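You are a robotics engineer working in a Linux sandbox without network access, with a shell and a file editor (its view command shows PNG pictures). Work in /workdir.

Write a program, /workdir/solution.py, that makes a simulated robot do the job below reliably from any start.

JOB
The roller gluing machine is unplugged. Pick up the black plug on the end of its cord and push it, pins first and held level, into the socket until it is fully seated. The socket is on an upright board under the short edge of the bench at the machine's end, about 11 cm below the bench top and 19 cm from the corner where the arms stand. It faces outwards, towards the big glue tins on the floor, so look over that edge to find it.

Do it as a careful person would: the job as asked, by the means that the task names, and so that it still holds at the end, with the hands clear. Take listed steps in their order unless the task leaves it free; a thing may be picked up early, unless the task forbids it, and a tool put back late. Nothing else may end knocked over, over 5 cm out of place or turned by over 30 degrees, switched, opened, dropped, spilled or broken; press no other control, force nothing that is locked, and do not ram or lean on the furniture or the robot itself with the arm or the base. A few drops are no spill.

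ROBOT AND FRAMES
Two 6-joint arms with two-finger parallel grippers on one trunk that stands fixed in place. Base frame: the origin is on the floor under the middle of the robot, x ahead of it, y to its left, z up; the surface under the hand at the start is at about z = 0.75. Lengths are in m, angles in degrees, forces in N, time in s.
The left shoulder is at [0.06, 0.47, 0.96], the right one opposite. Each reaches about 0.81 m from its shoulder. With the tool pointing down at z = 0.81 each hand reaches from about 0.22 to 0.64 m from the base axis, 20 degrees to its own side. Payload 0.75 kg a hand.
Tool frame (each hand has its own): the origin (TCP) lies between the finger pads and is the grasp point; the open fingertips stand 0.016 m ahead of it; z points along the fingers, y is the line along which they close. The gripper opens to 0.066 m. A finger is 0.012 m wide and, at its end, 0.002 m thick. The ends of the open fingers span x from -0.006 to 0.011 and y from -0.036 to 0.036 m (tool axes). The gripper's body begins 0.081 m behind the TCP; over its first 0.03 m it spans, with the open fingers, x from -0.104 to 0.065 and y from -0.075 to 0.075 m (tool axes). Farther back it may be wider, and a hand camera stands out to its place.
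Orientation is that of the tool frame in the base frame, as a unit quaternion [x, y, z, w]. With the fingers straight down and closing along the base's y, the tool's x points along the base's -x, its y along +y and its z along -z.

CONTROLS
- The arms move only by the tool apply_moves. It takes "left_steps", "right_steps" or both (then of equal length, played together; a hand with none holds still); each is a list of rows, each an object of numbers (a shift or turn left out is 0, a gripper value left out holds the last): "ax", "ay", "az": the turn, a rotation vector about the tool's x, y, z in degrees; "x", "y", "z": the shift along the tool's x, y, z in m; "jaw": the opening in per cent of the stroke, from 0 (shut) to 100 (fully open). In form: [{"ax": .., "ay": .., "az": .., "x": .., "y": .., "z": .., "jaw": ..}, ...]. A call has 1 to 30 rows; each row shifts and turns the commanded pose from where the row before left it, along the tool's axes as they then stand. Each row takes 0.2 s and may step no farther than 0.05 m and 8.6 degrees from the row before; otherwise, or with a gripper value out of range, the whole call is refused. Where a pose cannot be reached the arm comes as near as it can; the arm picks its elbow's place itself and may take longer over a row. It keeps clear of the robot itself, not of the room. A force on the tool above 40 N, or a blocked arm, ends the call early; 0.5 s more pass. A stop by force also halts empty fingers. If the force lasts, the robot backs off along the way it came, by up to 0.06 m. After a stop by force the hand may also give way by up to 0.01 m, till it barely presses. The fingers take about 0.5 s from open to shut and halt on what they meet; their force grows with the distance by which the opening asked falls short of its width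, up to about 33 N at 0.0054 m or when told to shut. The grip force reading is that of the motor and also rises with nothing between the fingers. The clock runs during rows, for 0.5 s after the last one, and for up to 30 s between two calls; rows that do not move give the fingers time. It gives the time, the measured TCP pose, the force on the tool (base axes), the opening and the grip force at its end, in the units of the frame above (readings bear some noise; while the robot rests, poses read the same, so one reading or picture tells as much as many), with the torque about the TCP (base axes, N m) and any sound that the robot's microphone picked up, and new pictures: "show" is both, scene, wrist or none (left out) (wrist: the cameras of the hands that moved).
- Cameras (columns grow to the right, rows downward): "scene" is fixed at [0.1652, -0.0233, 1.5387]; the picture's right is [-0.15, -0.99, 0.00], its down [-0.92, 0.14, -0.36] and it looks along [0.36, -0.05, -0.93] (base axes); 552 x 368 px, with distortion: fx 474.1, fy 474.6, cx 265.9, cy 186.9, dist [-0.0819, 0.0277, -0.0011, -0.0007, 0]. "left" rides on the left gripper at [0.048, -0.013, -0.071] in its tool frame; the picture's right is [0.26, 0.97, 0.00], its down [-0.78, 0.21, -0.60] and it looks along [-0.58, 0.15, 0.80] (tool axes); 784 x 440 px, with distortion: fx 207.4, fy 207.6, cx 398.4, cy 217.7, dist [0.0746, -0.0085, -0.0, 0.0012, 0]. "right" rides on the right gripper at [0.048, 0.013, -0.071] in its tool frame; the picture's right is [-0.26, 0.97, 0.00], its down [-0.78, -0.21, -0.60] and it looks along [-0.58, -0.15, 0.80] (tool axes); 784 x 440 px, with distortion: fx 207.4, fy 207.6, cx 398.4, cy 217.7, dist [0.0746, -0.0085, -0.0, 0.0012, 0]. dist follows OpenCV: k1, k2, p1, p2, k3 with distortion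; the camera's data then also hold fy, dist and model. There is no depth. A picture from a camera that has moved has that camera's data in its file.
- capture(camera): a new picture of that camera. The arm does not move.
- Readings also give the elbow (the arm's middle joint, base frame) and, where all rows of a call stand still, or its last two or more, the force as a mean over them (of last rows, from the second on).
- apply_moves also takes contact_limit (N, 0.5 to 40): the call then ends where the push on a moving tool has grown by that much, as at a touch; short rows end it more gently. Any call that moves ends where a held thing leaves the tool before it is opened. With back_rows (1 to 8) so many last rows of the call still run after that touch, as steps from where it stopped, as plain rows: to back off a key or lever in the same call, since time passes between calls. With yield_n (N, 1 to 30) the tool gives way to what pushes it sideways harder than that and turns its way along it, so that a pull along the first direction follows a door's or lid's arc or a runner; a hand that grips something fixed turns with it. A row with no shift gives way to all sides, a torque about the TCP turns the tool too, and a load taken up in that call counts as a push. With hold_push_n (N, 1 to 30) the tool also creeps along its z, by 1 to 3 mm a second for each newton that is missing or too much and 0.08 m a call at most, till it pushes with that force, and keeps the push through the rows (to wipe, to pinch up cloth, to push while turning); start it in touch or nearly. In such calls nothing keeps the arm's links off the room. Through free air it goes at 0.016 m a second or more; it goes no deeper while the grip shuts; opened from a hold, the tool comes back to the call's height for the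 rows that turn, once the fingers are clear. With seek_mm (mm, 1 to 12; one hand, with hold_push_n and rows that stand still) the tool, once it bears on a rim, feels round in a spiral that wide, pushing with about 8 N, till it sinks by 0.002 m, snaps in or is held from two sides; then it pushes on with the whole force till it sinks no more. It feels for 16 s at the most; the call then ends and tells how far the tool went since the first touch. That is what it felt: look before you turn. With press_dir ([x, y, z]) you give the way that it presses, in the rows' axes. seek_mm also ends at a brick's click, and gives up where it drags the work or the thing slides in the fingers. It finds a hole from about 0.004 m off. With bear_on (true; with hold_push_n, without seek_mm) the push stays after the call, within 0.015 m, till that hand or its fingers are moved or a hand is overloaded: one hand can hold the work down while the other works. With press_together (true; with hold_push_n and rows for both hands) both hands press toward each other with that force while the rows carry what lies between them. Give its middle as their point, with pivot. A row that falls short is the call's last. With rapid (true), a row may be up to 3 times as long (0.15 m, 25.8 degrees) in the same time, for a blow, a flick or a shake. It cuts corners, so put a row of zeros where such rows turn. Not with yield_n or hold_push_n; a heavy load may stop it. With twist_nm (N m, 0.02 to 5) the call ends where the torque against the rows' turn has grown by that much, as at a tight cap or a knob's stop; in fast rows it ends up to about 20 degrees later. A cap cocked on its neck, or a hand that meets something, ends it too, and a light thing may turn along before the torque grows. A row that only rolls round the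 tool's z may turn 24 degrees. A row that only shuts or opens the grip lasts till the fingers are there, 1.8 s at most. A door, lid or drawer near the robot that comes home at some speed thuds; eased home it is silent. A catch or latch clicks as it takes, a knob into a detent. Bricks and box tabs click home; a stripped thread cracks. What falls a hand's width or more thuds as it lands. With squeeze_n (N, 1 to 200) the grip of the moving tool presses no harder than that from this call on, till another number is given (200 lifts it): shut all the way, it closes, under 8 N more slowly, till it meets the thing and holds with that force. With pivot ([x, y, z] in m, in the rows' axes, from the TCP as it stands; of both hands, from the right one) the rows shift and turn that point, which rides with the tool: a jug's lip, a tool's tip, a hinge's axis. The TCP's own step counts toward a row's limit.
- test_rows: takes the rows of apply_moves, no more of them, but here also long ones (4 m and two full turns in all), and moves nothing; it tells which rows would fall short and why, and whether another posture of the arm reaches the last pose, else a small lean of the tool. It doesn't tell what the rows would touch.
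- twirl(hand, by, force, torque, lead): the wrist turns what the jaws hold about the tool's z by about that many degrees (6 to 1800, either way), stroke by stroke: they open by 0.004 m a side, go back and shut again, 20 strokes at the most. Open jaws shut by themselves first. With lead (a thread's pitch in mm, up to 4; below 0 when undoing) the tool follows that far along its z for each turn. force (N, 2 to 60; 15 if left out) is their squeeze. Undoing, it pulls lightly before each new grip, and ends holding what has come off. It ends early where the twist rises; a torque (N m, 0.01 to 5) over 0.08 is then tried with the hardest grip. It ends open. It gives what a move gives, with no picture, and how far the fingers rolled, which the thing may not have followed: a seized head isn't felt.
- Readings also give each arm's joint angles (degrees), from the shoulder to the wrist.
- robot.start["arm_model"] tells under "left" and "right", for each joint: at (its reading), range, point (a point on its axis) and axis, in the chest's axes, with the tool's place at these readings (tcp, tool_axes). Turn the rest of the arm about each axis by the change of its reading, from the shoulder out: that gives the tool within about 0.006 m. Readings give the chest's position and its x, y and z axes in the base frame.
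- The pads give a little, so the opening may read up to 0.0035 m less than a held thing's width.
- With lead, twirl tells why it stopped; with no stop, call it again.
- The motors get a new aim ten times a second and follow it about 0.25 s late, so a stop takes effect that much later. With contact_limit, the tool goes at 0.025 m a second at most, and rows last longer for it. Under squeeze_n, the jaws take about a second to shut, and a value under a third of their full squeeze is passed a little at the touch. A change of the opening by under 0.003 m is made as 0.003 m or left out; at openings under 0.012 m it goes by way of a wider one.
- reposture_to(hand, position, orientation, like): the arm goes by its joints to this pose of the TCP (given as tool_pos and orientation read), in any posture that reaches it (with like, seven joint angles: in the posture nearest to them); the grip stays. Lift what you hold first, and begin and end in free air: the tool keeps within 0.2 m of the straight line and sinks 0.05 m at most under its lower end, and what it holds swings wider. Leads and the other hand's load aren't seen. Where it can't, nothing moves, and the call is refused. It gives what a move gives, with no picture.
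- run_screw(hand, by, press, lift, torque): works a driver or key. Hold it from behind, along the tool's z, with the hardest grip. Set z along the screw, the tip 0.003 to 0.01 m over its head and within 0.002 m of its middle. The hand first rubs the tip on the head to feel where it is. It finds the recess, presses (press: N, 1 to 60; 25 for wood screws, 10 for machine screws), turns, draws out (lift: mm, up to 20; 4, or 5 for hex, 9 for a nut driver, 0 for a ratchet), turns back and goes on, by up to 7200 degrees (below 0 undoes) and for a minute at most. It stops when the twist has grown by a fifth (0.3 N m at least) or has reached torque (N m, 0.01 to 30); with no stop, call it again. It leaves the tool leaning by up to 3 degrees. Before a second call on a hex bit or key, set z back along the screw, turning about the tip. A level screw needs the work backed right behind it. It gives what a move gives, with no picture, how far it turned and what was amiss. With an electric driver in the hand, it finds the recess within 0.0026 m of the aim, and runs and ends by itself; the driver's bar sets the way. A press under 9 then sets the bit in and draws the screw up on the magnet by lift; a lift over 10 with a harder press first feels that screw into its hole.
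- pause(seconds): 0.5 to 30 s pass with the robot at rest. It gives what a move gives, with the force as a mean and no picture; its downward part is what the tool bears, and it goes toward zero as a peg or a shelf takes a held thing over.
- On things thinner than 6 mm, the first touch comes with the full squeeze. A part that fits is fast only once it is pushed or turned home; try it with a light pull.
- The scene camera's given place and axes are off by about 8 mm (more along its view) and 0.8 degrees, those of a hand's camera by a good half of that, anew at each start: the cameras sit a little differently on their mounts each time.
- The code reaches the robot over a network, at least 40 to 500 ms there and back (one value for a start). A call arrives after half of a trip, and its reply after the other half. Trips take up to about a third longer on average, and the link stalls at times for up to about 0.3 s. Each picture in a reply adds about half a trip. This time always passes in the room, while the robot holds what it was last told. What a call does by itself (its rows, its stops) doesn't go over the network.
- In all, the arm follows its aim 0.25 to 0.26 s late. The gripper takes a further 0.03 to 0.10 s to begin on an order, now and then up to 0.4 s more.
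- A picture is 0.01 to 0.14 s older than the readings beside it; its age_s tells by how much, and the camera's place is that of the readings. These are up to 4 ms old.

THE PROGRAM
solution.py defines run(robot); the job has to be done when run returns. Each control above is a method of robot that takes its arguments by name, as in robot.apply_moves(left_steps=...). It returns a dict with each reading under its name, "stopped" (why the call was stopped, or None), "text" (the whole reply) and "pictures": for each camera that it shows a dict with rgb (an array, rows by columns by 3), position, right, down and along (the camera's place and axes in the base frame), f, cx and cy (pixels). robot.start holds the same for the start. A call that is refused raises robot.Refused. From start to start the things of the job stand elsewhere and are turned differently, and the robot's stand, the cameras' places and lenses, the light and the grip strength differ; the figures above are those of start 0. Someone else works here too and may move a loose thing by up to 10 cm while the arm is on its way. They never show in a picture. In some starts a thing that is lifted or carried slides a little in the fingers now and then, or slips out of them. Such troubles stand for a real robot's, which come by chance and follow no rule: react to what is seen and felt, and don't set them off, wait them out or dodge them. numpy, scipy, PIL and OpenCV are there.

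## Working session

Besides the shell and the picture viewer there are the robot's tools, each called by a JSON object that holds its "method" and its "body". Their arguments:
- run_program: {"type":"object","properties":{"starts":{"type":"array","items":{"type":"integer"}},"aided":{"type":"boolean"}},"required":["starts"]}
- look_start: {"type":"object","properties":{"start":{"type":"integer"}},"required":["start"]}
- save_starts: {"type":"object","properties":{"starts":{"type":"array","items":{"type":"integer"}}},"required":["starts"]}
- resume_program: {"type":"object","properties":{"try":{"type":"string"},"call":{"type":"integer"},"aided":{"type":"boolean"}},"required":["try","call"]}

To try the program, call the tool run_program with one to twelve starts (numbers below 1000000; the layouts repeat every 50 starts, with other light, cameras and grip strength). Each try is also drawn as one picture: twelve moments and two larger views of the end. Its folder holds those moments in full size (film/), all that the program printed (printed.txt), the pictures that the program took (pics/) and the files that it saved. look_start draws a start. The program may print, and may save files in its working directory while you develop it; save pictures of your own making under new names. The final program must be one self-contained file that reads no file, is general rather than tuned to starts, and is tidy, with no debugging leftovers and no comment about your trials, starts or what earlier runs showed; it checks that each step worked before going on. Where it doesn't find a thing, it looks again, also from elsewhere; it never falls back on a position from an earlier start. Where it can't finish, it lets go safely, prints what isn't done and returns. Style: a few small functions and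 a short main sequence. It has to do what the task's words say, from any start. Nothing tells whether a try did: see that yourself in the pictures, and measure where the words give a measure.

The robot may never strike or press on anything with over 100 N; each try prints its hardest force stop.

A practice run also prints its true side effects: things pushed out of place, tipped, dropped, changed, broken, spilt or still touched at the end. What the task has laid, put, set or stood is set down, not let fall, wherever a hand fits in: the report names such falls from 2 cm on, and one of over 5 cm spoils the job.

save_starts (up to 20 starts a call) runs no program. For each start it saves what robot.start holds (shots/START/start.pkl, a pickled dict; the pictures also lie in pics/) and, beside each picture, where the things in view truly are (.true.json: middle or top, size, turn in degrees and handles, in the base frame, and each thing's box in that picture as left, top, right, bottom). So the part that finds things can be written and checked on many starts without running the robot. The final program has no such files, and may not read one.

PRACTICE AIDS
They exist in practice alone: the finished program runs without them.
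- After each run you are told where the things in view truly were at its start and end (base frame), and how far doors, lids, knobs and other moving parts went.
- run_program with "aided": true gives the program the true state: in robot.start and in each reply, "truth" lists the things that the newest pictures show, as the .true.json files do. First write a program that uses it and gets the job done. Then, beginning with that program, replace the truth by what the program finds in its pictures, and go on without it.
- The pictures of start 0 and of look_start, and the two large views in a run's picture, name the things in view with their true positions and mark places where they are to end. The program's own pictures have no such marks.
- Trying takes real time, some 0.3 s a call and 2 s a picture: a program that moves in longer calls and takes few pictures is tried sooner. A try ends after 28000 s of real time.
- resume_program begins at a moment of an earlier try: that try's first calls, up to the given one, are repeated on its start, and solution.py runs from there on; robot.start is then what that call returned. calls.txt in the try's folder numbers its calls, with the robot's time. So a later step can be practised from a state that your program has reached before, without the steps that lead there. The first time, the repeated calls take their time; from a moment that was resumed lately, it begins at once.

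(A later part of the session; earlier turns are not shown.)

View /workdir/runs/037_start29/film.png

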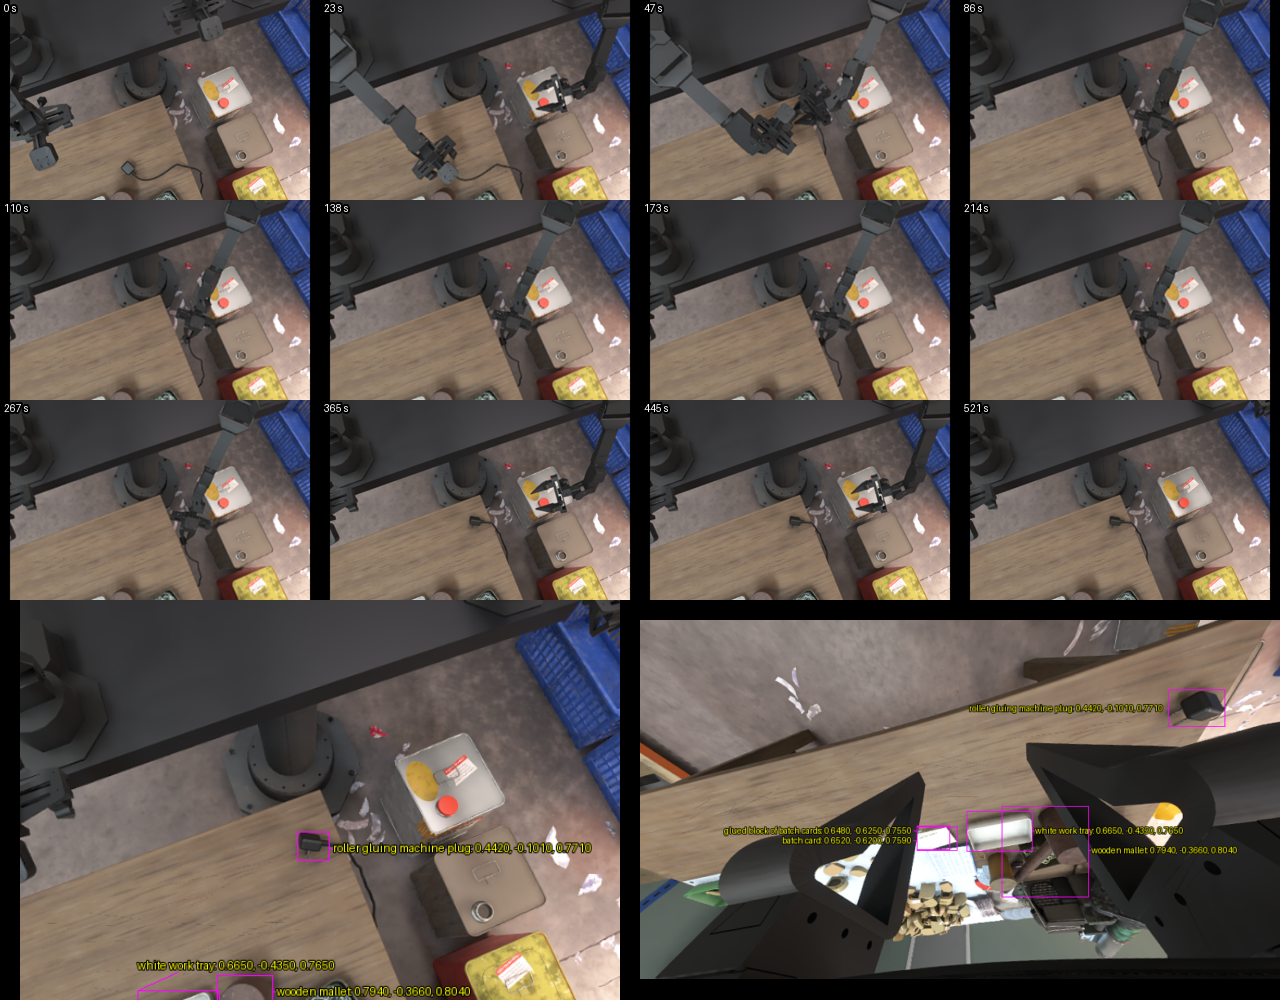

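```bash
cd /workdir && sed -n 213,272p runs/037_start29/debug.txt | grep -E "^  c|tips|force" | cut -c1-220; sed -n 428,483p runs/037_start29/debug.txt | cut -c1-240
```

```text
   tips [ 0.4  0.1  1.4 -1.4 -0.5 -0.6] T1/91
  c101 fetch_and_start>start_pins>line_up>go>reach>lead_to left p[531.7   3.  680.7] q[ 46.1  67.1  65.9  95.9  -4.6 -86.6] lag[ 0.1  0.5 -0.3 -2.4 -0.2  2. ] w9.5 F[-3.6  4.9 12.5] {'stride': 0.01}
   tips [ 0.9  0.3 -1.3 -1.5 -0.4 -0.9] T-2/91
  c103 fetch_and_start>start_pins>slide_in>urge>press left p[531.    2.1 680.3] q[ 46.3  67.2  65.8  94.6  -5.  -85.1] lag[ 0.4  0.6 -0.5  1.5  0.2 -2. ] w9.4 F[-2.1  7.2 13.1] {'rest': 2}
   force 3
   tips [ 0.3  0.4 -2.3 -1.6 -0.6 -1. ] T-3/91
  c105 fetch_and_start>start_pins>slide_in>urge>press left p[531.    1.7 680.5] q[ 46.4  67.2  65.7  94.2  -5.2 -84.3] lag[ 0.8  0.9 -0.5  0.5  0.2 -1.1] w9.4 F[ 0.   7.5 12.9] {'rest': 2}
   force 5
   tips [ 0.6  0.3 -3.1 -1.7 -0.9 -1. ] T-3/92
  c107 fetch_and_start>start_pins>slide_in>urge>press left p[530.7   1.2 680.3] q[ 46.6  67.3  65.6  93.7  -5.7 -83.4] lag[ 1.1  1.  -0.6  0.5  0.6 -1.3] w9.4 F[ 1.3  7.9 11.1] {'rest': 2}
   force 7
   tips [ 0.7  0.4 -3.8 -1.7 -1.3 -1. ] T-4/92
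  c109 fetch_and_start>start_pins>slide_in>urge>press left p[530.7   0.7 680.2] q[ 46.6  67.4  65.4  96.1  -5.7 -85.7] lag[ 1.6  1.1 -0.5 -2.3  0.3  1.9] w9.5 F[-1.2 12.8 16.4] {'rest': 2}
   force 9
   tips [ 0.8  0.5 -3.9 -1.8 -1.5 -0.9] T-4/92
  c111 fetch_and_start>start_pins>slide_in>urge>press left p[530.7   0.6 680.1] q[ 46.6  67.4  65.4  96.2  -5.7 -85.8] lag[ 1.9  1.3 -0.7 -0.1  0.4 -0.3] w9.5 F[-1.6 15.9 19.7] {'rest': 2}
   force 11
   tips [ 0.8  0.4 -3.9 -1.8 -1.6 -1. ] T-4/92
  c113 fetch_and_start>start_pins>slide_in>urge>press left p[530.8   0.4 680. ] q[ 46.6  67.4  65.5  92.7  -5.5 -82.3] lag[ 2.3  1.5 -0.9  3.6  0.4 -3.9] w9.5 F[-1.8 19.3 24.4] {'rest': 2}
   force 13
   tips [ 0.7  0.4 -4.  -2.1 -1.4 -1. ] T-4/92
  c115 fetch_and_start>start_pins>slide_in>urge>press left p[531.1   0.3 679.7] q[ 46.5  67.5  65.4  92.2  -5.4 -81.7] lag[ 2.6  1.5 -0.7  0.5  0.7 -1.1] w9.5 F[-2.2 21.8 27.4] {'rest': 2}
   force 15
   tips [ 0.8  0.5 -4.4 -2.2 -1.6 -1. ] T-5/92
  !! 117 fetch_and_start>start_pins>slide_in>urge>press>drive stopped in row 3 (left hand): the force on the tool passed its limit at 40 N (the readings are from after the stop); the commanded pose is now the measured on
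  c117 fetch_and_start>start_pins>slide_in>urge>press left p[531.6   0.8 680. ] q[ 46.4  67.5  65.4  93.7  -5.3 -83.6] lag[0. 0. 0. 0. 0. 0.] w9.4 F[-2.1 25.5 29.4] {'rest': 2}
   force 18
   tips [ 1.   0.6 -4.4 -2.3 -1.  -0.5] T-5/92
  c119 fetch_and_start>start_pins>slide_in>urge>press left p[532.5   1.8 680.6] q[ 46.4  67.4  65.3  96.9  -5.7 -87.6] lag[-0.5 -2.3  0.  -2.5 -0.5  2.5] w9.4 F[  1.4  -3.4 -13.6] {'rest': 2}
   force -3
TROUBLE the pins did not go into the holes
  c182 fetch_and_start>clear_hands>go>reach>lead_to left p[528.3  65.6 683. ] q[ 42.7  60.1  78.7  89.7  -6.  -80.6] lag[-0.1 -2.   0.2  3.2 -0.3 -3.3] w9.3 F[  6.   -7.4 -19.1] {'stride': 0.01}
  c183 fetch_and_start>clear_hands>go>reach>lead_to left p[528.2  64.5 844.8] q[  44.    38.6   87.1  131.1  -12.8 -122.1] lag[ 0.3 -2.1  0.7 -1.6 -0.2  1.6] w9.3 F[ 11.7 -11.3 -11.9] {'stride': 0.02}
  c184 fetch_and_start>clear_hands>set_down>reach>lead_to left p[ 451.7 -100.7  906.8] q[ 45.5  51.3  57.8  67.6  40.8 141.3] lag[ 0.3  0.6 -0.4  0.2  0.1  0.4] w9.3 F[-16.8  17.3   3.2] {'stride': 0.02}
  c185 fetch_and_start>clear_hands>set_down>go>reach>lead_to left p[446.1 -97.5 793.7] q[ 45.6  63.1  55.1  71.7  39.7 136.2] lag[ 0.2  0.8  0.5  0.3 -0.5 -0. ] w9.2 F[-10.6  14.6   8.9] {'stride': 0.01}
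  c186 fetch_and_start>clear_hands>grip left p[445.1 -98.2 789. ] q[ 45.8  63.5  54.8  71.2  39.4 137. ] lag[-0.   0.3  0.8  0.8 -0.1 -0.8] w28.0 F[-9.6 11.   6.5] {'jaw': 45, 'rest': 2}
  c187 fetch_and_start>clear_hands>go>reach>lead_to left p[445.8 -55.9 817.7] q[ 42.3  54.8  66.   70.9  43.2 134. ] lag[-0.2 -1.5 -0.4 -0.9  0.6  1. ] w30.6 F[ 16.5 -16.4  -9.2] {'stride': 0.015}
  c188 fetch_and_start>clear_hands>reach>lead_to left p[459.  -64.6 959.4] q[ 41.9  42.6  65.5  70.8  44.2 133.7] lag[ 0.2 -1.6  0.   0.  -0.4  0.3] w30.6 F[ 13.5 -13.1  -5.9] 
  c189 fetch_and_start>clear_hands>reach>lead_to left p[ 330.9  451.6 1007.9] q[  2.9 -16.9 117.9   1.3  76.9   2.9] lag[ 0.9 -0.8  0.2 -1.3  0.3  1.1] w30.6 F[12.5 -1.6  1.9] 
  c190 fetch_and_start>clear_hands>grip right p[ 329.5 -450.3 1006. ] q[  3.9 -17.1 118.4   0.4  76.6   3.6] lag[-0. -0.  0.  0. -0. -0.] w66.0 F[-2.1  0.6 -2. ] {'jaw': 100, 'rest': 2}
  c191 fetch_and_start>clear_hands>go>reach>lead_to right p[ 326.4 -449.9 1058. ] q[  4.2 -20.2 111.2   0.1  84.7   4.1] lag[-0.4 -1.2 -0.2  0.3 -0.2 -0.4] w66.0 F[  2.2  -0.1 -10. ] {'stride': 0.015}
  c192 fetch_and_start>clear_hands>reach>lead_to right p[ 299.1 -452.4 1113.5] q[  4.4 -32.7 111.2  -0.1  84.7   4.4] lag[-0.5 -0.9 -0.2  0.3 -0.2 -0.4] w66.0 F[ 2.7  1.5 -7. ] 
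  c193 fetch_and_start>clear_hands>reach>lead_to right p[ 331.2 -450.5 1004.5] q[  4.2 -16.5 118.2  -0.1  76.6   4.5] lag[-0.5  0.9  0.2  0.1 -0.1 -0.5] w66.0 F[ 1.  -2.5  7.7] 
  c194 fetch_and_start>find_socket>go>reach>lead_to left p[449.2 166.1 743.7] q[15.7 57.5 93.3 87.1 69.7 66.5] lag[-0.1  0.6  0.2 -0.1 -0.8 -0. ] w65.6 F[-7.7  3.7  8.8] {'jaw': 100}
c195 t313 #105 fetch_and_start>find_socket>look tips 0.89 at [446.9 161.4 740.9] [  95.2   33.4 -113. ] d [-1.5  1.   5.5  0.1 -0.   0.1] (0.3s) 
c195 t313 #106 fetch_and_start>find_socket>best socket 0.84 at [553.8 -34.7 646.3] [145.4 -88.8 141.8] d [ 0.1  0.2 -0.5 -1.  -3.6  0.7] (0.1s) 
c195 t313 #107 fetch_and_start>find_socket>best socket 0.84 at [553.9 -35.3 645.9] [140.8 -88.9 137.3] d [-1.1 -5.9  9.7 -0.8 -3.5  0.7] (0.1s) 
c195 t313 #108 fetch_and_start>find_socket>best socket 0.84 at [553.8 -34.4 646.4] [152.7 -88.8 148.9] d [  1.2   6.  -11.1  -1.1  -3.7   0.6] (0.1s) 
c196 t313 #109 fetch_and_start>find_plug>plug_on_bench plug 0.53 at [ 439.4 -107.4  773.8] [159.4   3.   -0.7] d [ -0.4  -1.   -1.2   1.8   3.9 159.3] (0.1s) T[ 442. -101.  771.] y173.0 t56
  c197 fetch_and_start>find_plug>go>reach>lead_to right p[ 441.1 -190.6  880.5] q[ 35.1  18.5 102.9   4.2  39.8 -12.6] lag[ 0.3  0.3 -1.   1.  -0.1 -0.5] w66.0 F[-13.1  -9.6   1.7] {'jaw': 100}
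c198 t319 #110 fetch_and_start>find_plug>look tips 0.90 at [ 442.5 -181.4  868.9] [ 45.4  -0.8 160.9] d [-2.7  5.1 12.5  0.3  0.  -0.5] (0.3s) 
c198 t319 #111 fetch_and_start>find_plug>plug_on_bench plug 0.48 at [437.5 -88.4 759.7] [154.9  13.9  37. ] d [ 11.7  20.  -15.3 -46.1  29.5 151.2] (1.5s) T[ 442. -101.  771.] y173.0 t56
  c199 fetch_and_start>find_plug>go>reach>lead_to right p[ 366.1 -266.7  882.3] q[ 31.3   1.7 127.    7.8  32.6 -19.7] lag[-0.1 -2.3  0.9  0.6 -0.  -0. ] w66.0 F[13.2  8.6 -3. ] {'jaw': 100}
c200 t323 #112 fetch_and_start>find_plug>look tips 0.90 at [ 366.7 -259.   871.4] [ 45.2  -0.8 160.7] d [-2.5  4.9 12.4  0.2  0.1 -0.5] (0.3s) 
c200 t323 #113 fetch_and_start>find_plug>plug_on_bench plug 0.57 at [ 635.1 -175.5  787.5] [39.5  8.   2.3] d [-4.7 -1.1 12.5  6.9  5.  39.6] (0.4s) T[ 442. -101.  771.] y173.0 t56
grip [-3.3  9.2  9.1] [ 0.2 -0.5 -0.8] [ 34.   67.   31.1 -21.5  70.5  86.5] [  28.5   41.2   77.6   33.1   66.1 -106.6] True
  c201 fetch_and_start>pick_up>reach>lead_to right p[ 644.9 -158.5  929.1] q[ 34.1  56.5  28.9 -21.5  71.6  85.5] lag[ 0.1 -1.1  1.7 -0.  -1.   1. ] w66.0 F[-30.  -20.5  -4.9] 
  c202 fetch_and_start>pick_up>hover>go>reach>lead_to right p[ 631.4 -172.6  850.8] q[ 33.8  64.3  26.6 -21.2  76.4  83.8] lag[-0.  -0.7  1.4  0.3 -0.6  0.3] w66.0 F[-20.2 -12.6   1.9] {'stride': 0.02}
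c203 t332 #114 fetch_and_start>pick_up>hover>look tips 0.90 at [ 640.2 -173.9  838.5] [-45.1   8.7 157.3] d [-2.5  5.2 12.4  0.2  0.  -0.4] (0.3s) 
c203 t332 #115 fetch_and_start>pick_up>hover>follow plug 0.36 at [ 678.9 -190.5  791.3] [37.5  9.2  1.2] d [ 23.9 -38.6  10.3   1.3  -1.4  -2. ] (0.1s) T[ 442. -101.  771.] y173.0 t56
c203 t332 #116 fetch_and_start>pick_up>hover>follow plug 0.46 at [ 679.  -187.9  797.9] [24.8 15.7 -2.1] d [ 25.3 -35.7  16.6   7.7  -7.4 -14.4] (1.7s) T[ 442. -101.  771.] y173.0 t56
TROUBLE the plug is not where it should be
  c204 fetch_and_start>clear_hands>go>reach>lead_to left p[448.6 208.6 743.9] q[10.  57.  95.9 83.4 72.7 64.8] lag[-0.8 -1.7  0.7 -0.9 -0.1 -0.3] w65.6 F[ 11.5  -3.2 -13.6] {'stride': 0.01}
  c205 fetch_and_start>clear_hands>go>reach>lead_to left p[450.8 211.7 907.5] q[  9.5  32.2 103.4  79.1  75.9  81.8] lag[-0.2 -1.1  0.3 -0.4 -0.2  0.3] w65.6 F[13.1 -3.7 -9.3] {'stride': 0.02}
  c206 fetch_and_start>clear_hands>grip left p[450.  212.3 908.4] q[  9.4  32.2 103.5  79.2  76.3  81.9] lag[-0.1 -1.1  0.2 -0.4 -0.6  0.2] w29.6 F[12.8 -3.2 -7.7] {'jaw': 45, 'rest': 2}
  c207 fetch_and_start>clear_hands>go>reach>lead_to left p[456.8 259.9 924.2] q[  2.7  30.2 104.   75.9  81.1  82. ] lag[-0.1 -1.7  0.5 -0.6 -0.8  0.2] w29.6 F[13.4 -1.4 -7.1] {'stride': 0.015}
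  c208 fetch_and_start>clear_hands>reach>lead_to left p[ 454.2  261.3 1009.5] q[  2.4  18.  104.7  76.4  81.2  81.5] lag[ 0.2 -1.3 -0.2 -0.6 -0.8  0.4] w29.6 F[16.1  0.5 -3.5] 
  c209 fetch_and_start>clear_hands>reach>lead_to left p[ 330.9  450.1 1005.1] q[  2.9 -16.6 118.1   1.8  76.7   2.6] lag[ 1.2 -0.8  0.3 -1.8 -0.3  1.4] w29.6 F[12.9 -0.5  3.4] 
  c210 fetch_and_start>clear_hands>grip right p[ 630.4 -173.7  847.9] q[ 33.7  64.4  26.7 -21.2  76.6  83.7] lag[ 0.  -0.8  1.2  0.3 -0.8  0.4] w66.0 F[-28.3 -18.4  -0.1] {'jaw': 100, 'rest': 2}
  c211 fetch_and_start>clear_hands>go>reach>lead_to right p[ 611.3 -165.3  876.3] q[ 35.5  61.7  26.4 -21.4  82.   83.5] lag[ 0.1 -4.1  2.2  0.3 -1.2  0.4] w66.0 F[-3.6 -3.1 -8.4] {'stride': 0.015}
  !! 212 fetch_and_start>clear_hands>reach>lead_to>drive stopped in row 3 (right hand): the force on the tool passed its limit at 40 N (the readings are from after the stop); the commanded pose is now the measured one None []
  c212 fetch_and_start>clear_hands>reach>lead_to right p[ 614.9 -163.8  915. ] q[ 35.5  57.6  27.7 -21.7  81.2  83.6] lag[0. 0. 0. 0. 0. 0.] w66.0 F[6.7 4.7 5.2] 
  c213 fetch_and_start>clear_hands>reach>lead_to right p[ 616.1 -161.1  999. ] q[ 35.5  51.1  25.4 -21.2  82.1  83.2] lag[ 0.  -4.   1.5 -0.3 -0.9  0.3] w66.0 F[26.6 19.1  4.7] 
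  c214 fetch_and_start>clear_hands>reach>lead_to right p[ 331.5 -450.7  997.8] q[  4.6 -15.4 118.4  -0.6  76.4   4.4] lag[-0.7 -3.7  0.4  0.6  0.5 -0.4] w66.0 F[14.4  1.7  4.9] 
  c215 fetch_and_start>find_socket>go>reach>lead_to left p[447.5 169.2 739.1] q[15.6 57.4 93.8 86.4 68.6 66.6] lag[-0.   0.6 -0.2  0.6  0.2 -0.1] w65.6 F[-10.8   3.9   7.7] {'jaw': 100}
c216 t364 #117 fetch_and_start>find_socket>look tips 0.89 at [446.4 164.4 736.1] [  96.4   33.4 -114.6] d [-1.5  1.2  5.3  0.   0.   0.1] (0.2s) 
c216 t364 #118 fetch_and_start>find_socket>best socket 0.83 at [554.4 -34.5 646.3] [134.2 -88.9 131.2] d [ 0.7  0.  -0.4 -0.8 -3.   0.8] (0.1s) 
c216 t364 #119 fetch_and_start>find_socket>best socket 0.83 at [554.5 -35.6 645.7] [118.7 -89.  115.8] d [-0.5 -5.7  9.4 -0.5 -2.9  0.9] (0.1s) 
c216 t364 #120 fetch_and_start>find_socket>best socket 0.82 at [554.7 -37.  644.9] [103.3 -89.1 100.5] d [ -2.5 -10.7  19.3  -0.2  -2.8   0.9] (0.1s) 
c217 t364 #121 fetch_and_start>find_plug>plug_on_bench plug 0.52 at [ 439.4 -107.4  773.8] [159.3   2.6  -0.7] d [ -1.   -0.9  -1.2   1.7   3.4 159.2] (0.1s) T[ 442. -101.  771.] y173.0 t56
  c218 fetch_and_start>find_plug>go>reach>lead_to right p[ 434.7 -194.   870.6] q[ 35.   19.4 103.2   4.9  41.1 -13.3] lag[ 0.3 -1.6 -0.4  0.2 -0.7  0.1] w66.0 F[-12.5  -9.2   1.5] {'jaw': 100}
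c219 t369 #122 fetch_and_start>find_plug>look tips 0.90 at [ 435.5 -185.2  858.6] [ 45.5  -0.  163.2] d [-2.6  5.1 12.5  0.3  0.  -0.5] (0.3s) 
  c220 fetch_and_start>find_plug>go>reach>lead_to right p[ 365.1 -267.2  884.9] q[ 31.    1.2 127.    8.7  33.2 -20.7] lag[ 0.1 -4.   1.1 -0.3 -0.7  0.8] w66.0 F[12.5  8.5 -2.2] {'jaw': 100}
c221 t372 #123 fetch_and_start>find_plug>look tips 0.90 at [ 365.2 -259.9  874. ] [ 45.5  -0.3 160.4] d [-2.7  5.2 12.3  0.3  0.1 -0.5] (0.2s) 
c221 t372 #124 fetch_and_start>find_plug>plug_on_bench plug 0.59 at [ 610.8 -189.7  800.2] [59.5 25.3 29.9] d [-29.6 -15.3  25.2   7.2  39.9  63.7] (0.4s) T[ 442. -101.  771.] y173.0 t56
TROUBLE the plug is out of reach
```

```bash
cd /workdir && cat dev/edge3.py; cat dev/entries.py; ls dev; for s in 9 59 79 109 129; do echo == $s; grep -E "^   (tips|force|held|finger|spot)|TROUBLE|!!" runs/037_start$s/debug.txt | cut -c1-110; done
```

```text
exec(open('dev/edge.py').read().split('for g in')[0])
errs=[np.zeros(6),np.array((-5,-6,0,4,-3.5,-1)),np.array((-8,-11,0,4,-3.5,-1)),np.array((2,-8,0,2,-3,-1)),np.array((4,3,0,-1,1,2))]
E=[moved(np.eye(4),e*(MM,MM,MM,1,1,1)) for e in errs]
Lh=hand('left',0.015); Lo=hand('left',0.033); R=hand('right',0.018); Ro=hand('right',0.033)
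for g in ((50,30),(46,35),(42,40),(42,45),(44,45),(46,45),(44,48),(46,50)):
    G=boot_grip(*g); T=aim(G[:3,2],(0,1,1))@shift(0.002,0,-0.016)
    print(g,'boot',gap(shift(z=0.021)@G,boot),'jaw45 %.0f'%gap(shift(z=0.021)@G,Lh)[0],'push',np.array([gap(shift(z=0.024)@e@T,shut)[0] for e in E]),'look',np.array([gap(shift(z=0.044)@e@T,opened)[0] for e in E]))
    print('     hand-over',[ (lean,flip,clear(Lh,G,R,body_grip(lean,0,flip),0.0)[0],clear(Lh,G,Ro,body_grip(lean,0,flip),-1)[0],clear(Lo,G@shift(z=-0.045),R,body_grip(lean,0,flip),-1)[0]) for lean,flip in ((0,-1),(10,-1),(10,1),(20,1),(20,-1),(30,1),(30,-1),(45,1))])
import sys,re,glob,numpy as np
for n in sys.argv[1:]:
  for d in sorted(glob.glob(f'runs/{n}_start*')):
    try: L=open(d+'/debug.txt').read().split('\n')
    except: continue
    out=[];last=''
    for l in L:
        if 'slide_in' in l or 'line_up' in l: last='s'
        elif 'start_pins' in l: last='b'; out+=['/'] if out and out[-1]!='/' else []
        elif 'bring_to' in l: last='b'
        elif 'press_home' in l: last='p'
        m=re.match(r'   tips \[(.*)\]',l)
        if m and last=='s':
            v=np.array(m.group(1).split(),float); out.append(f'({v[0]:.1f},{v[1]:.1f},{v[2]:.1f}|{np.linalg.norm(v[3:]):.0f}'+(' '+l.split(']')[1].strip() if v[2]<1 else '')+')')
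        if l.startswith('   force'): out.append('F'+l.split()[1])
        if 'TROUBLE' in l: out.append('TROUBLE')
    print(d[5:],len(out),' '.join(out[:int(__import__("os").environ.get("N",36))]))
arm.py
base.py
brief.sh
calib2.py
crop.py
depth.py
e10.py
e11.py
e12.py
e13.py
e2.py
e3.py
e4.py
e5.py
e6.py
e7.py
e8.py
e9.py
edge.py
edge2.py
edge3.py
entries.py
far.py
geom.py
grips.py
grips2.py
hand.py
hsearch.py
insp2.py
kin.py
lags.py
meet.py
meet2.py
mont.py
mounts.pkl
offer.py
reach.py
reach2.py
reach3.py
release.py
shapefit.py
show.py
socktrack.py
spots.py
stiff.py
survey.py
survey2.py
sweep.py
takes.py
tipshow.py
tools.py
track.py
zoom.py
== 9
   held [ 0.1  0.8 -1.4  0.8 -0.9 -0.7]
   tips [-16.4 -45.4  57.2   0.8  -1.8   4.4] T56/89
   tips [ -3.6 -14.1  25.3   0.8  -0.    1.5] T25/89
   tips [-1.3 -3.  14.4  0.3 -0.3  1. ] T14/90
   tips [-0.3  2.6  9.   0.5 -0.4  0.3] T8/89
   tips [-2.2  2.4  5.4  0.3  0.3  0.4] T5/90
   tips [ 0.2  1.3  1.5 -0.1 -0.1  0.1] T0/90
   tips [ 0.4  0.6 -1.1  0.6  1.   0.6] T-2/89
   force 3
   tips [-0.5 -0.1 -4.1  1.6  1.2  1. ] T-5/88
   force 5
   tips [-0.3  0.2 -6.2  1.   0.7  0.7] T-6/89
   force 7
   tips [-0.2  0.3 -8.9  0.7  0.5  0.6] T-9/89
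   force 9
   tips [ -0.3   0.5 -11.1   0.5   0.4   0.6] T-11/90
   tips 0.76 [ -0.4   0.3 -11.6  -0.5   0.2   1.4] T-11/92
   tips 0.76 [  0.1  -0.3 -12.6  -2.   -0.1   0.8] T-11/92
   spot [-7.3 -9. ]
   finger 6 [ 0.1  1.1 33.2  3.  -1.7  0.5]
   finger 12 [ 1.5 -1.3 31.4  2.6 -1.8 -0.1]
   finger 17 [ 0.8 -0.9 31.6  2.5 -2.1  0.5]
   finger 22 [-0.4 -0.2 30.5  2.5 -2.   0.7]
   finger 27 [-0.3  0.  30.8  2.6 -1.9  0.7]
   finger 32 [-0.2  0.1 31.3  2.6 -1.9  0.7]
   finger 38 [-0.2  0.1 31.3  2.7 -1.7  0.6]
   tips 0.76 [  0.1   0.2 -14.   -0.4  -0.2   1.2] T-12/91
   tips 0.76 [  0.3  -0.4 -14.   -1.3  -0.3   0.4] T-12/91
   spot [-8. -9.]
   finger 6 [-0.1  1.2 33.1  2.3 -1.6  0.3]
   finger 12 [-5.3  1.9 29.3  2.6 -0.7  0.6]
   finger 17 [-5.6  3.8 28.3  2.6 -0.5  1.3]
   finger 22 [-5.2  3.4 27.3  2.3 -0.8  1.3]
   finger 27 [-4.2  3.4 26.6  2.2 -0.8  1.2]
   finger 32 [-4.   3.5 26.6  2.2 -0.8  1.2]
   finger 38 [-3.8  3.  26.2  2.2 -0.7  1. ]
   tips 0.74 [ -0.5  -0.1 -15.9  -0.7   0.9   1. ] T-15/90
   tips 0.77 [  0.2  -0.5 -16.5  -1.1   0.3   0.6] T-15/90
   spot [-7.9 -9. ]
   finger 6 [-1.4  1.  29.1  1.9 -0.9  0.7]
   finger 12 [-2.4  1.1 27.5  1.8 -0.8  0.8]
   finger 17 [-2.6  1.2 27.   1.7 -0.9  0.9]
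   finger 22 [-2.8  1.1 26.8  1.7 -0.9  0.9]
   finger 27 [-3.   0.8 26.6  1.8 -0.8  1.2]
   finger 32 [-2.9  0.7 26.4  1.8 -0.6  1.1]
   finger 38 [-2.8  0.4 25.4  1.8 -0.3  1.3]
  !! 105 press_home>push>relax>drive None snap []
   tips 0.77 [ -0.1  -0.3 -19.1  -0.7   0.6   0.7] T-18/90
== 59
   held [-0.1  1.2 -1.7  0.  -1.3 -1. ]
   tips [-14.8 -46.9  55.1   1.5  -3.4   1.8] T54/89
   tips [ -2.3 -12.6  29.5   0.2  -0.4   0.5] T29/90
   tips [-0.2 -4.1 12.5 -0.8 -0.3 -0.3] T12/91
   tips [-0.3  1.3  6.2 -1.1 -0.5 -0.4] T6/91
   tips [ 1.3  0.5  4.4 -1.3 -0.4 -0.6] T4/91
   tips [-0.6  1.1  1.4 -1.5 -0.8 -0.5] T1/91
   tips [-1.3  1.7 -0.5 -1.3 -0.1 -0.4] T-1/91
   force 3
   tips [-0.4 -0.3 -2.  -1.2 -0.  -0.8] T-2/91
   force 5
   tips [-0.  -0.2 -3.9 -2.  -1.4 -1.2] T-4/92
   force 7
   tips [ 0.2  0.1 -5.5 -1.8 -1.9 -0.6] T-6/92
   force 9
   tips [ 0.1  0.1 -6.6 -1.4 -1.8 -0.2] T-7/91
   force 11
   tips [ 0.1  0.1 -6.7 -1.3 -1.7 -0.2] T-7/91
   force 13
   tips [ 0.1  0.1 -7.4 -1.2 -2.5 -0.3] T-8/91
   force 15
   tips [ 0.2  0.1 -7.8 -0.3 -3.3 -0.1] T-8/90
   force 18
   tips [ 0.2  0.2 -7.9 -0.1 -3.5  0.1] T-8/90
   tips 0.75 [-0.7  0.8 -9.  -0.6 -0.2  1.7] T-8/92
   tips 0.74 [-1.   0.3 -8.  -1.9  0.   1.5] T-8/92
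   spot [-8. -9.]
   finger 6 [-0.  -0.2 38.2  2.6 -1.4  1. ]
   finger 12 [-2.8 -1.2 33.7  2.4 -1.2  0.8]
   finger 17 [-1.5  0.  32.2  2.2 -1.2  0.8]
   finger 22 [-0.3 -2.6 29.2  1.9 -1.1  0.4]
   finger 27 [-0.3 -2.6 27.5  1.6 -1.5  0.4]
   finger 32 [ 1.  -3.2 25.2  1.4 -1.3 -0.1]
   finger 38 [ 1.5 -3.6 24.3  1.4 -1.2 -0.2]
  !! 78 press_home>push>press>drive None snap []
   tips 0.78 [ -0.2  -0.3 -18.7  -0.9   0.4   0.8] T-19/90
== 79
   held [ 0.6 -1.4 -2.2  0.3 -1.2 -0.5]
   tips [ 10.1 -43.   60.4   1.    0.3   0.5] T60/89
   tips [ -0.5 -16.   27.3  -1.2   0.1   0.1] T26/91
   tips [-3.4 -3.3 10.9 -1.5  0.4  0.4] T10/92
   tips [ 0.3  1.1  6.4 -1.5  0.3  0.1] T6/91
   tips [ 2.1  0.8  3.9 -1.8  0.3 -0.4] T3/92
   tips [ 0.1  1.   1.  -2.   0.3 -0.3] T0/92
   tips [ 0.4  0.8 -0.8 -2.   0.4 -0.2] T-2/92
   force 3
   tips [ 0.2  0.3 -0.7 -1.   1.4  0.1] T-2/91
   force 5
   tips [-0.3 -0.2 -3.8 -1.   0.1 -0.5] T-5/91
   force 7
   tips [-0.2 -0.  -4.5 -1.1  0.1 -0.6] T-5/91
   force 9
   tips [-0.1  0.1 -5.1 -1.2 -0.5 -0.3] T-6/91
   force 11
   tips [-0.1  0.1 -5.6 -1.  -0.4 -0.4] T-6/91
   force 13
   tips [-0.1  0.1 -6.1 -1.1 -0.3 -0.4] T-7/91
   force 15
   tips [-0.2  0.2 -6.7 -1.2 -0.4 -0.4] T-7/91
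   force 18
   tips [-0.1  0.1 -7.4 -1.4 -0.6 -0.4] T-8/91
   tips 0.75 [-0.8  0.5 -4.4 -1.5  0.3  1.5] T-8/92
   tips 0.78 [-0.7  0.4 -7.6 -1.7  0.5  1.7] T-8/92
   spot [-6.3 -8.8]
   finger 6 [-0.7  1.1 38.3  2.6 -1.4  1.2]
   finger 12 [-2.5  0.4 35.7  2.7 -0.9  1. ]
   finger 17 [-0.7 -2.  34.5  2.3 -1.1  0.8]
   finger 22 [ 1.1 -3.7 32.2  2.  -1.   0.4]
   finger 27 [ 1.4 -3.7 31.6  1.7 -1.3  0.6]
   finger 32 [ 5.8 -5.3 31.7  1.5 -1.6 -0.2]
   finger 38 [ 6.5 -5.3 31.3  1.5 -1.4  0.1]
   tips 0.78 [ -0.5   0.1 -10.3  -1.    0.1   1.3] T-11/92
   tips 0.79 [ -0.3   0.2 -10.4  -1.6   0.4   1.6] T-11/92
   spot [-6.2 -8.7]
   finger 6 [ 1.  -0.6 34.7  2.  -1.5  0.5]
   finger 12 [ 0.  -1.7 32.7  2.  -1.3  0.5]
   finger 17 [ 1.1 -3.2 31.1  1.8 -1.2  0.7]
   finger 22 [ 0.6 -2.9 29.8  1.7 -0.2  1.8]
   finger 27 [ 2.2 -3.9 28.6  1.5 -0.5  1. ]
   finger 32 [ 2.7 -4.3 28.   1.4 -0.6  1. ]
   finger 38 [ 4.8 -6.8 26.3  1.  -0.7  0.7]
  !! 96 press_home>push>press>drive None snap []
   tips 0.81 [ -0.1  -0.3 -18.6  -1.1   0.3   1. ] T-19/90
== 109
   held [ 1.2 -1.  -3.6 -2.3 -3.9 -2.3]
   tips [-12.9 -47.   56.1   0.8  -2.8   2.4] T56/90
   tips [ -4.7 -11.8  29.3   0.5  -0.4   0.8] T29/90
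   tips [ 0.1 -3.5 15.4 -0.5 -0.9 -0.3] T15/91
   tips [-1.1  1.8  8.2 -0.8 -0.2  0.1] T8/91
   tips [-1.   1.5  3.1 -0.6  0.1 -0.1] T3/91
   tips [ 0.1  0.4  1.5 -0.8 -0.1 -0.2] T1/91
   tips [-0.4  0.6 -1.4 -0.8  0.2 -0.2] T-2/92
   force 3
   tips [-0.3  2.  -1.1 -0.8 -0.6  0. ] T-1/92
   force 5
   tips [ 0.2  0.8 -4.   0.4 -1.5 -0.3] T-4/90
   force 7
   tips [ 0.4  0.8 -5.2  0.2 -2.1 -0.3] T-5/91
   force 9
   tips [ 0.4  1.  -5.7 -0.1 -2.7 -0.2] T-6/91
   force 11
   tips [ 0.6  1.  -6.4 -0.1 -3.3 -0.2] T-6/91
   force 13
   tips [ 0.6  1.2 -7.5  1.  -4.4  0.1] T-7/90
   force 15
   tips [ 0.8  1.1 -8.1  2.7 -4.   0.4] T-8/88
   force 18
   tips [ 0.7  1.1 -7.8  2.9 -4.1  0.7] T-8/88
   tips 0.72 [ -0.5   1.6 -10.7  -0.   -0.2   1.3] T-8/92
   tips 0.73 [ -0.5   0.7 -10.1  -0.9  -0.    1.6] T-8/92
   spot [-8.1 -9. ]
   finger 6 [-0.5 -0.4 35.7  2.8 -1.7  0.7]
   finger 12 [-2.   0.3 34.4  2.9 -1.5  1.1]
   finger 17 [-0.1 -0.4 34.5  2.6 -1.8  0.7]
   finger 22 [-0.7 -1.8 31.4  2.5 -1.5  0.6]
   finger 27 [-0.4 -2.3 28.2  2.2 -1.5  0.4]
   finger 32 [-0.4 -2.3 27.7  2.2 -1.3  0.4]
   finger 38 [-0.5 -2.5 26.7  2.2 -1.2  0.5]
   tips 0.78 [  0.1   0.1 -18.   -0.8   0.4   1. ] T-17/90
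   tips 0.73 [  0.4   0.2 -18.4  -0.4   0.3   0.9] T-17/90
   spot [-7.8 -9. ]
   finger 6 [-0.4  0.1 28.7  2.5 -1.6  0.2]
   finger 12 [-2.  -1.3 25.6  2.2 -1.4  0.4]
   finger 17 [-2.2 -1.  24.5  2.  -1.5  0.6]
   finger 22 [-2.2 -0.9 24.5  2.2 -1.4  0.4]
   finger 27 [-2.1 -1.4 23.9  2.2 -1.1  0.5]
   finger 32 [-1.9 -1.5 23.4  2.2 -1.1  0.7]
  !! 97 press_home>push>press>drive None snap []
   tips 0.74 [  0.1  -0.  -20.1  -0.8   0.6   0.7] T-18/90
== 129
  !! 15 fetch_and_start>pick_up>reach>lead_to>drive stopped in row 7 (right hand): the held thing left the too
TROUBLE the plug left the right hand
   held [ 0.   1.6 -1.6  0.2 -2.5 -1.1]
   tips [ 11.3 -40.9  60.5   1.9  -3.8  -3.5] T60/89
   tips [ -1.5 -13.9  29.4  -0.2  -0.8  -1.1] T28/90
   tips [ 1.3 -2.3 16.5  0.6 -0.6 -0.5] T16/90
   tips [-0.9  0.4  8.6  0.2  0.2 -0.3] T8/90
   tips [-0.3  2.8  5.8  0.4 -0.2 -0.1] T5/90
   tips [-0.3  0.5  2.8  0.  -0.1 -0.2] T2/90
   tips [ 0.2  0.8 -1.2  0.2 -0.3 -0.4] T-2/90
   force 3
   tips [-0.3  0.1 -2.8  0.5 -0.7 -0.2] T-4/90
   force 5
   tips [-0.3  0.3 -3.9  0.8 -1.9 -0.1] T-5/90
   force 7
   tips [-0.2  0.4 -5.   0.7 -2.  -0. ] T-6/90
   force 9
   tips [-0.1  0.4 -6.1  0.5 -2.2 -0.1] T-7/90
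   force 11
   tips [ 0.2  0.3 -8.5  0.6 -3.3 -0. ] T-9/90
   force 13
   tips [ 0.5  0.5 -9.1  0.9 -3.5  0.3] T-10/90
   tips 0.77 [-1.   0.4 -9.7 -1.3  0.4  1.3] T-10/92
   tips 0.76 [-1.   0.2 -9.3 -1.6  0.4  0.9] T-10/92
   spot [-6.  -8.4]
   finger 6 [ 0.1 -0.4 36.   0.9  1.1  1.6]
   finger 12 [-0.2 -1.6 33.7  0.9  1.1  1.3]
   finger 17 [ 1.7 -4.1 31.2  0.7  1.2  0.9]
   finger 22 [ 2.4 -3.7 30.5  0.6  1.   1. ]
   finger 27 [ 2.8 -3.7 30.   0.6  1.   1. ]
  !! 99 press_home>push>press>drive stopped in row 3 (left hand): the force on the tool passed its limit at 40
   tips 0.79 [ -0.5  -0.2 -14.2  -0.5   0.1   1. ] T-15/90
   tips 0.79 [ -0.2  -0.2 -14.5  -0.7   0.1   0.7] T-15/90
   spot [-6.1 -8.9]
   finger 6 [-1.6 -0.7 30.5  1.2  0.7  1.9]
   finger 12 [-1.1 -2.5 28.2  0.9  0.9  1.6]
   finger 17 [ 2.2 -3.8 27.4  0.8  0.7  1.4]
   finger 22 [ 2.2 -3.8 27.4  0.6  0.4  1.6]
   finger 27 [ 2.8 -4.7 25.9  0.7  0.7  1.3]
  !! 112 press_home>push>press>drive None snap []
   tips 0.79 [ -0.1  -0.6 -17.6  -0.8   0.1   0.7] T-18/90
```

```bash
cd /workdir && cat dev/edge.py; python dev/edge3.py | head -20; sed -n 300,345p runs/037_start29/debug.txt | grep -E "^  c|tips|force|pads" | cut -c1-220
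```

```text
import sys; sys.argv=sys.argv[:1]; __name__='x'
exec(open('dev/hand.py').read()); exec(open('src/d_job.py').read())
np.set_printoptions(precision=0,suppress=True,linewidth=200)
def gap(T,H):   # T tool in socket frame
    P=carry(T,H[0])/MM; up=-P[:,1]; out=P[:,2]
    slab=np.where((out<0)&(up<110)&(up>60),np.maximum(out,np.maximum(up-110,60-up)),np.hypot(np.maximum(out,0),np.maximum(np.maximum(up-110,60-up),0)))
    board=np.where(up<70,out+9.5,99); d=np.minimum(slab,board); d[H[0][:,2]>-0.02]=99
    return d.min(),H[1][d.argmin()]
shut,opened,boot=hand('left',0.0),hand('left',0.033),hand('left',0.005)
for g in ((50,30),(46,35),(42,40)):
    G=boot_grip(*g); print(g,'boot at 8 mm depth',gap(shift(z=0.023)@G,boot),'jaw45',gap(shift(z=0.023)@G,hand('left',0.015)))
    for phi in (0,15,30,45,60,90):
        for sgn in (1,):
            R=aim(G[:3,2],(0,0,1)); Rb=aim(G[:3,2],(0,1,0)); full=between(R,Rb)[5]
            T=R@turn(z=np.sign(full)*phi)@shift(0.002,0,-0.016)
            print('   phi',phi,'of',round(full),'push %.0f %s'%gap(shift(z=0.024)@T,shut),'| tilted %.0f %s'%gap(shift(z=0.024)@T@turn(x=4,y=-3.5),shut),'| look %.0f %s'%gap(shift(z=0.037)@T,opened))
print()
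for g,f in (((42,40),(-5,-6.4,26.6,3.3,-3.4,-1.2)),((42,40),(-7.7,-4.6,25.3,3.7,-2.7,-.2)),((42,40),(-3.3,-11.3,29.2,3.1,-3.4,-1.3)),((42,40),(-7.9,-11.1,27.4,3.8,-2.9,-1.1)),((42,40),(2.2,-14.9,24.4,2.1,-3,-1.4)),((46,35),(5.2,-8.6,24.5,-1.2,-.1,-1.2)),((42,40),(1.1,-3.1,21.7,.5,.4,.8))):
    G=boot_grip(*g); T=moved(np.eye(4),np.array(f)*(MM,MM,MM,1,1,1))@aim(G[:3,2],(0,0,1))@shift(0.002,0,-0.016)
    print(g,f,gap(T,shut))
(50, 30) boot (np.float64(15.837259381500608), np.str_('f-1')) jaw45 11 push [24. 20. 24. 25. 25.] look [36. 31. 35. 36. 37.]
     hand-over [(0, -1, 14, 14, 23), (10, -1, 26, 26, 41), (10, 1, 21, 21, 28), (20, 1, 36, 29, 54), (20, -1, 36, 30, 57), (30, 1, 40, 30, 62), (30, -1, 42, 30, 63), (45, 1, 46, 31, 64)]
(46, 35) boot (np.float64(16.037403032556924), np.str_('rail')) jaw45 11 push [22. 18. 22. 22. 24.] look [35. 29. 33. 35. 37.]
     hand-over [(0, -1, 8, 8, 16), (10, -1, 26, 26, 34), (10, 1, 13, 13, 20), (20, 1, 36, 30, 46), (20, -1, 38, 30, 51), (30, 1, 40, 30, 61), (30, -1, 42, 30, 62), (45, 1, 45, 31, 62)]
(42, 40) boot (np.float64(12.653144664802069), np.str_('rail')) jaw45 10 push [19. 14. 18. 19. 21.] look [32. 26. 30. 31. 35.]
     hand-over [(0, -1, 4, 4, 10), (10, -1, 21, 21, 28), (10, 1, 6, 6, 13), (20, 1, 31, 30, 39), (20, -1, 37, 30, 46), (30, 1, 39, 30, 60), (30, -1, 41, 30, 60), (45, 1, 45, 31, 61)]
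(42, 45) boot (np.float64(4.79577769092472), np.str_('rail')) jaw45 5 push [13.  7. 11. 12. 15.] look [25. 19. 23. 25. 28.]
     hand-over [(0, -1, 4, 4, 10), (10, -1, 22, 22, 28), (10, 1, 6, 6, 15), (20, 1, 31, 30, 41), (20, -1, 38, 31, 46), (30, 1, 40, 31, 60), (30, -1, 42, 31, 60), (45, 1, 45, 32, 60)]
(44, 45) boot (np.float64(3.559103947173585), np.str_('rail')) jaw45 4 push [12.  7. 11. 12. 14.] look [24. 18. 22. 24. 26.]
     hand-over [(0, -1, 7, 7, 12), (10, -1, 24, 24, 30), (10, 1, 10, 10, 18), (20, 1, 34, 31, 44), (20, -1, 39, 31, 48), (30, 1, 41, 31, 60), (30, -1, 42, 31, 60), (45, 1, 46, 32, 61)]
(46, 45) boot (np.float64(2.7172199846433664), np.str_('rail')) jaw45 3 push [11.  7. 11. 11. 13.] look [23. 18. 22. 23. 25.]
     hand-over [(0, -1, 9, 9, 15), (10, -1, 27, 27, 33), (10, 1, 12, 12, 21), (20, 1, 37, 31, 48), (20, -1, 39, 31, 50), (30, 1, 41, 31, 61), (30, -1, 43, 32, 61), (45, 1, 47, 32, 62)]
(44, 48) boot (np.float64(-0.17552332333877985), np.str_('rail')) jaw45 -0 push [ 8.  3.  8.  8. 10.] look [20. 15. 19. 20. 22.]
     hand-over [(0, -1, 7, 7, 13), (10, -1, 25, 25, 31), (10, 1, 10, 10, 20), (20, 1, 34, 31, 46), (20, -1, 39, 31, 49), (30, 1, 41, 32, 60), (30, -1, 43, 32, 60), (45, 1, 46, 33, 61)]
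(46, 50) boot (np.float64(-1.9263787701716446), np.str_('rail')) jaw45 -2 push [5. 1. 5. 6. 7.] look [17. 12. 16. 17. 19.]
     hand-over [(0, -1, 10, 10, 15), (10, -1, 28, 28, 33), (10, 1, 13, 13, 25), (20, 1, 37, 32, 50), (20, -1, 40, 32, 51), (30, 1, 42, 32, 61), (30, -1, 44, 32, 61), (45, 1, 47, 33, 62)]
  c132 fetch_and_start>start_pins>line_up>go>reach>lead_to left p[530.5   4.7 681.3] q[ 47.   66.9  66.4  93.   -7.7 -82.2] lag[ 0.1  0.8 -0.2 -2.3 -0.2  2.2] w9.4 F[-4.9  6.7 12.6] {'stride': 0.01}
   pads 0.83 [ 0.   0.   0.  -0.  -0.   0.1]
   tips [-0.1 -0.4  1.3 -0.2 -0.2 -0. ] T1/90
  c134 fetch_and_start>start_pins>line_up>go>reach>lead_to left p[532.8   4.6 680.8] q[ 46.9  67.2  65.6  95.6  -7.9 -85.1] lag[ 0.4  0.7 -0.1 -2.6 -0.1  2.9] w9.4 F[-6.9 13.1 16.9] {'stride': 0.01}
   pads 0.85 [ 0.  -0.  -0.  -0.1 -0.   0. ]
   tips [ 2.3  0.4  1.3  0.  -0.2 -0.3] T1/90
  c136 fetch_and_start>start_pins>line_up>go>reach>lead_to left p[528.6   4.5 680.4] q[ 47.2  66.8  66.4  97.6  -7.9 -87.2] lag[ 0.2 -1.8 -0.  -1.2  0.   1.5] w9.4 F[  7.3  -6.  -20.4] {'stride': 0.01}
   pads 0.83 [-0.  -0.  -0.  -0.  -0.  -0.2]
   tips [-2.5  1.2  1.4  0.3 -0.   0. ] T1/89
  c138 fetch_and_start>start_pins>line_up>go>reach>lead_to left p[531.    5.8 681.8] q[ 46.9  66.7  66.5  94.1  -7.6 -83.3] lag[-0.  -1.7 -0.5  2.6 -0.  -2.9] w9.4 F[  4.8  -6.  -16.5] {'stride': 0.01}
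   pads 0.83 [ 0.  -0.   0.   0.1 -0.   0.1]
   tips [ 0.1 -0.5  2.5 -0.2 -0.1  0. ] T2/90
  c140 fetch_and_start>start_pins>line_up>go>reach>lead_to left p[531.5   4.2 683. ] q[ 47.   66.8  66.3  91.6  -7.9 -81.2] lag[ 0.4  1.1 -1.1  3.1 -0.2 -2.9] w9.4 F[-5.2  6.3 10.9] {'stride': 0.01}
   pads 0.85 [ 0.  -0.  -0.  -0.   0.   0.2]
   tips [ 0.4 -1.9  0.8 -0.3  0.1 -0.5] T0/90
  c142 fetch_and_start>start_pins>slide_in>urge>press left p[531.8   3.9 683.1] q[ 47.   66.8  66.3  90.1  -8.  -79.7] lag[ 0.8  0.8 -0.7  1.7  0.1 -1.3] w9.4 F[-1.9  8.   9.2] {'rest': 2}
   force 3
   pads 0.85 [ 0.  -0.  -0.   0.1  0.  -0. ]
   tips [ 1.  -2.3  0.3 -0.3  0.2 -0.7] T0/90
  c144 fetch_and_start>start_pins>slide_in>urge>press left p[531.7   4.  683. ] q[ 47.   66.8  66.3  90.3  -7.8 -79.9] lag[ 1.3  0.7 -0.9  0.   0.   0.3] w9.4 F[-2.4 10.6  9.8] {'rest': 2}
   force 5
   pads 0.85 [-0. -0.  0. -0.  0. -0.]
   tips [ 0.8 -2.2  0.4 -0.4  0.2 -0.7] T0/90
  c146 fetch_and_start>start_pins>slide_in>urge>press left p[531.9   3.8 683.3] q[ 46.9  66.8  66.2  92.3  -7.7 -82.2] lag[ 1.6  0.5 -0.9 -1.8  0.2  2.6] w9.4 F[-5.8 17.3 16.4] {'rest': 2}
   force 7
   pads 0.85 [ 0.  -0.  -0.   0.  -0.   0.1]
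   tips [ 0.7 -2.2  0.7 -0.1  0.5 -0.7] T0/90
  c148 fetch_and_start>start_pins>go>reach>lead_to left p[530.5  15.2 681.1] q[ 46.3  65.7  68.6  91.5  -7.4 -81.1] lag[-0.2 -2.1  0.4  0.8  0.  -1. ] w9.4 F[  6.4  -8.8 -18.3] {'stride': 0.01}
  c149 fetch_and_start>start_pins>go>reach>lead_to left p[533.6  61.1 722.4] q[ 42.3  55.1  81.2  86.3  -4.7 -78.6] lag[-0.2 -2.1  0.8 -2.   0.1  1.8] w9.4 F[  7.   -7.1 -17.2] {'stride': 0.015}
   pads 0.8 [ 0.  -0.  -0.1  0.2  0.1  0.1]
```

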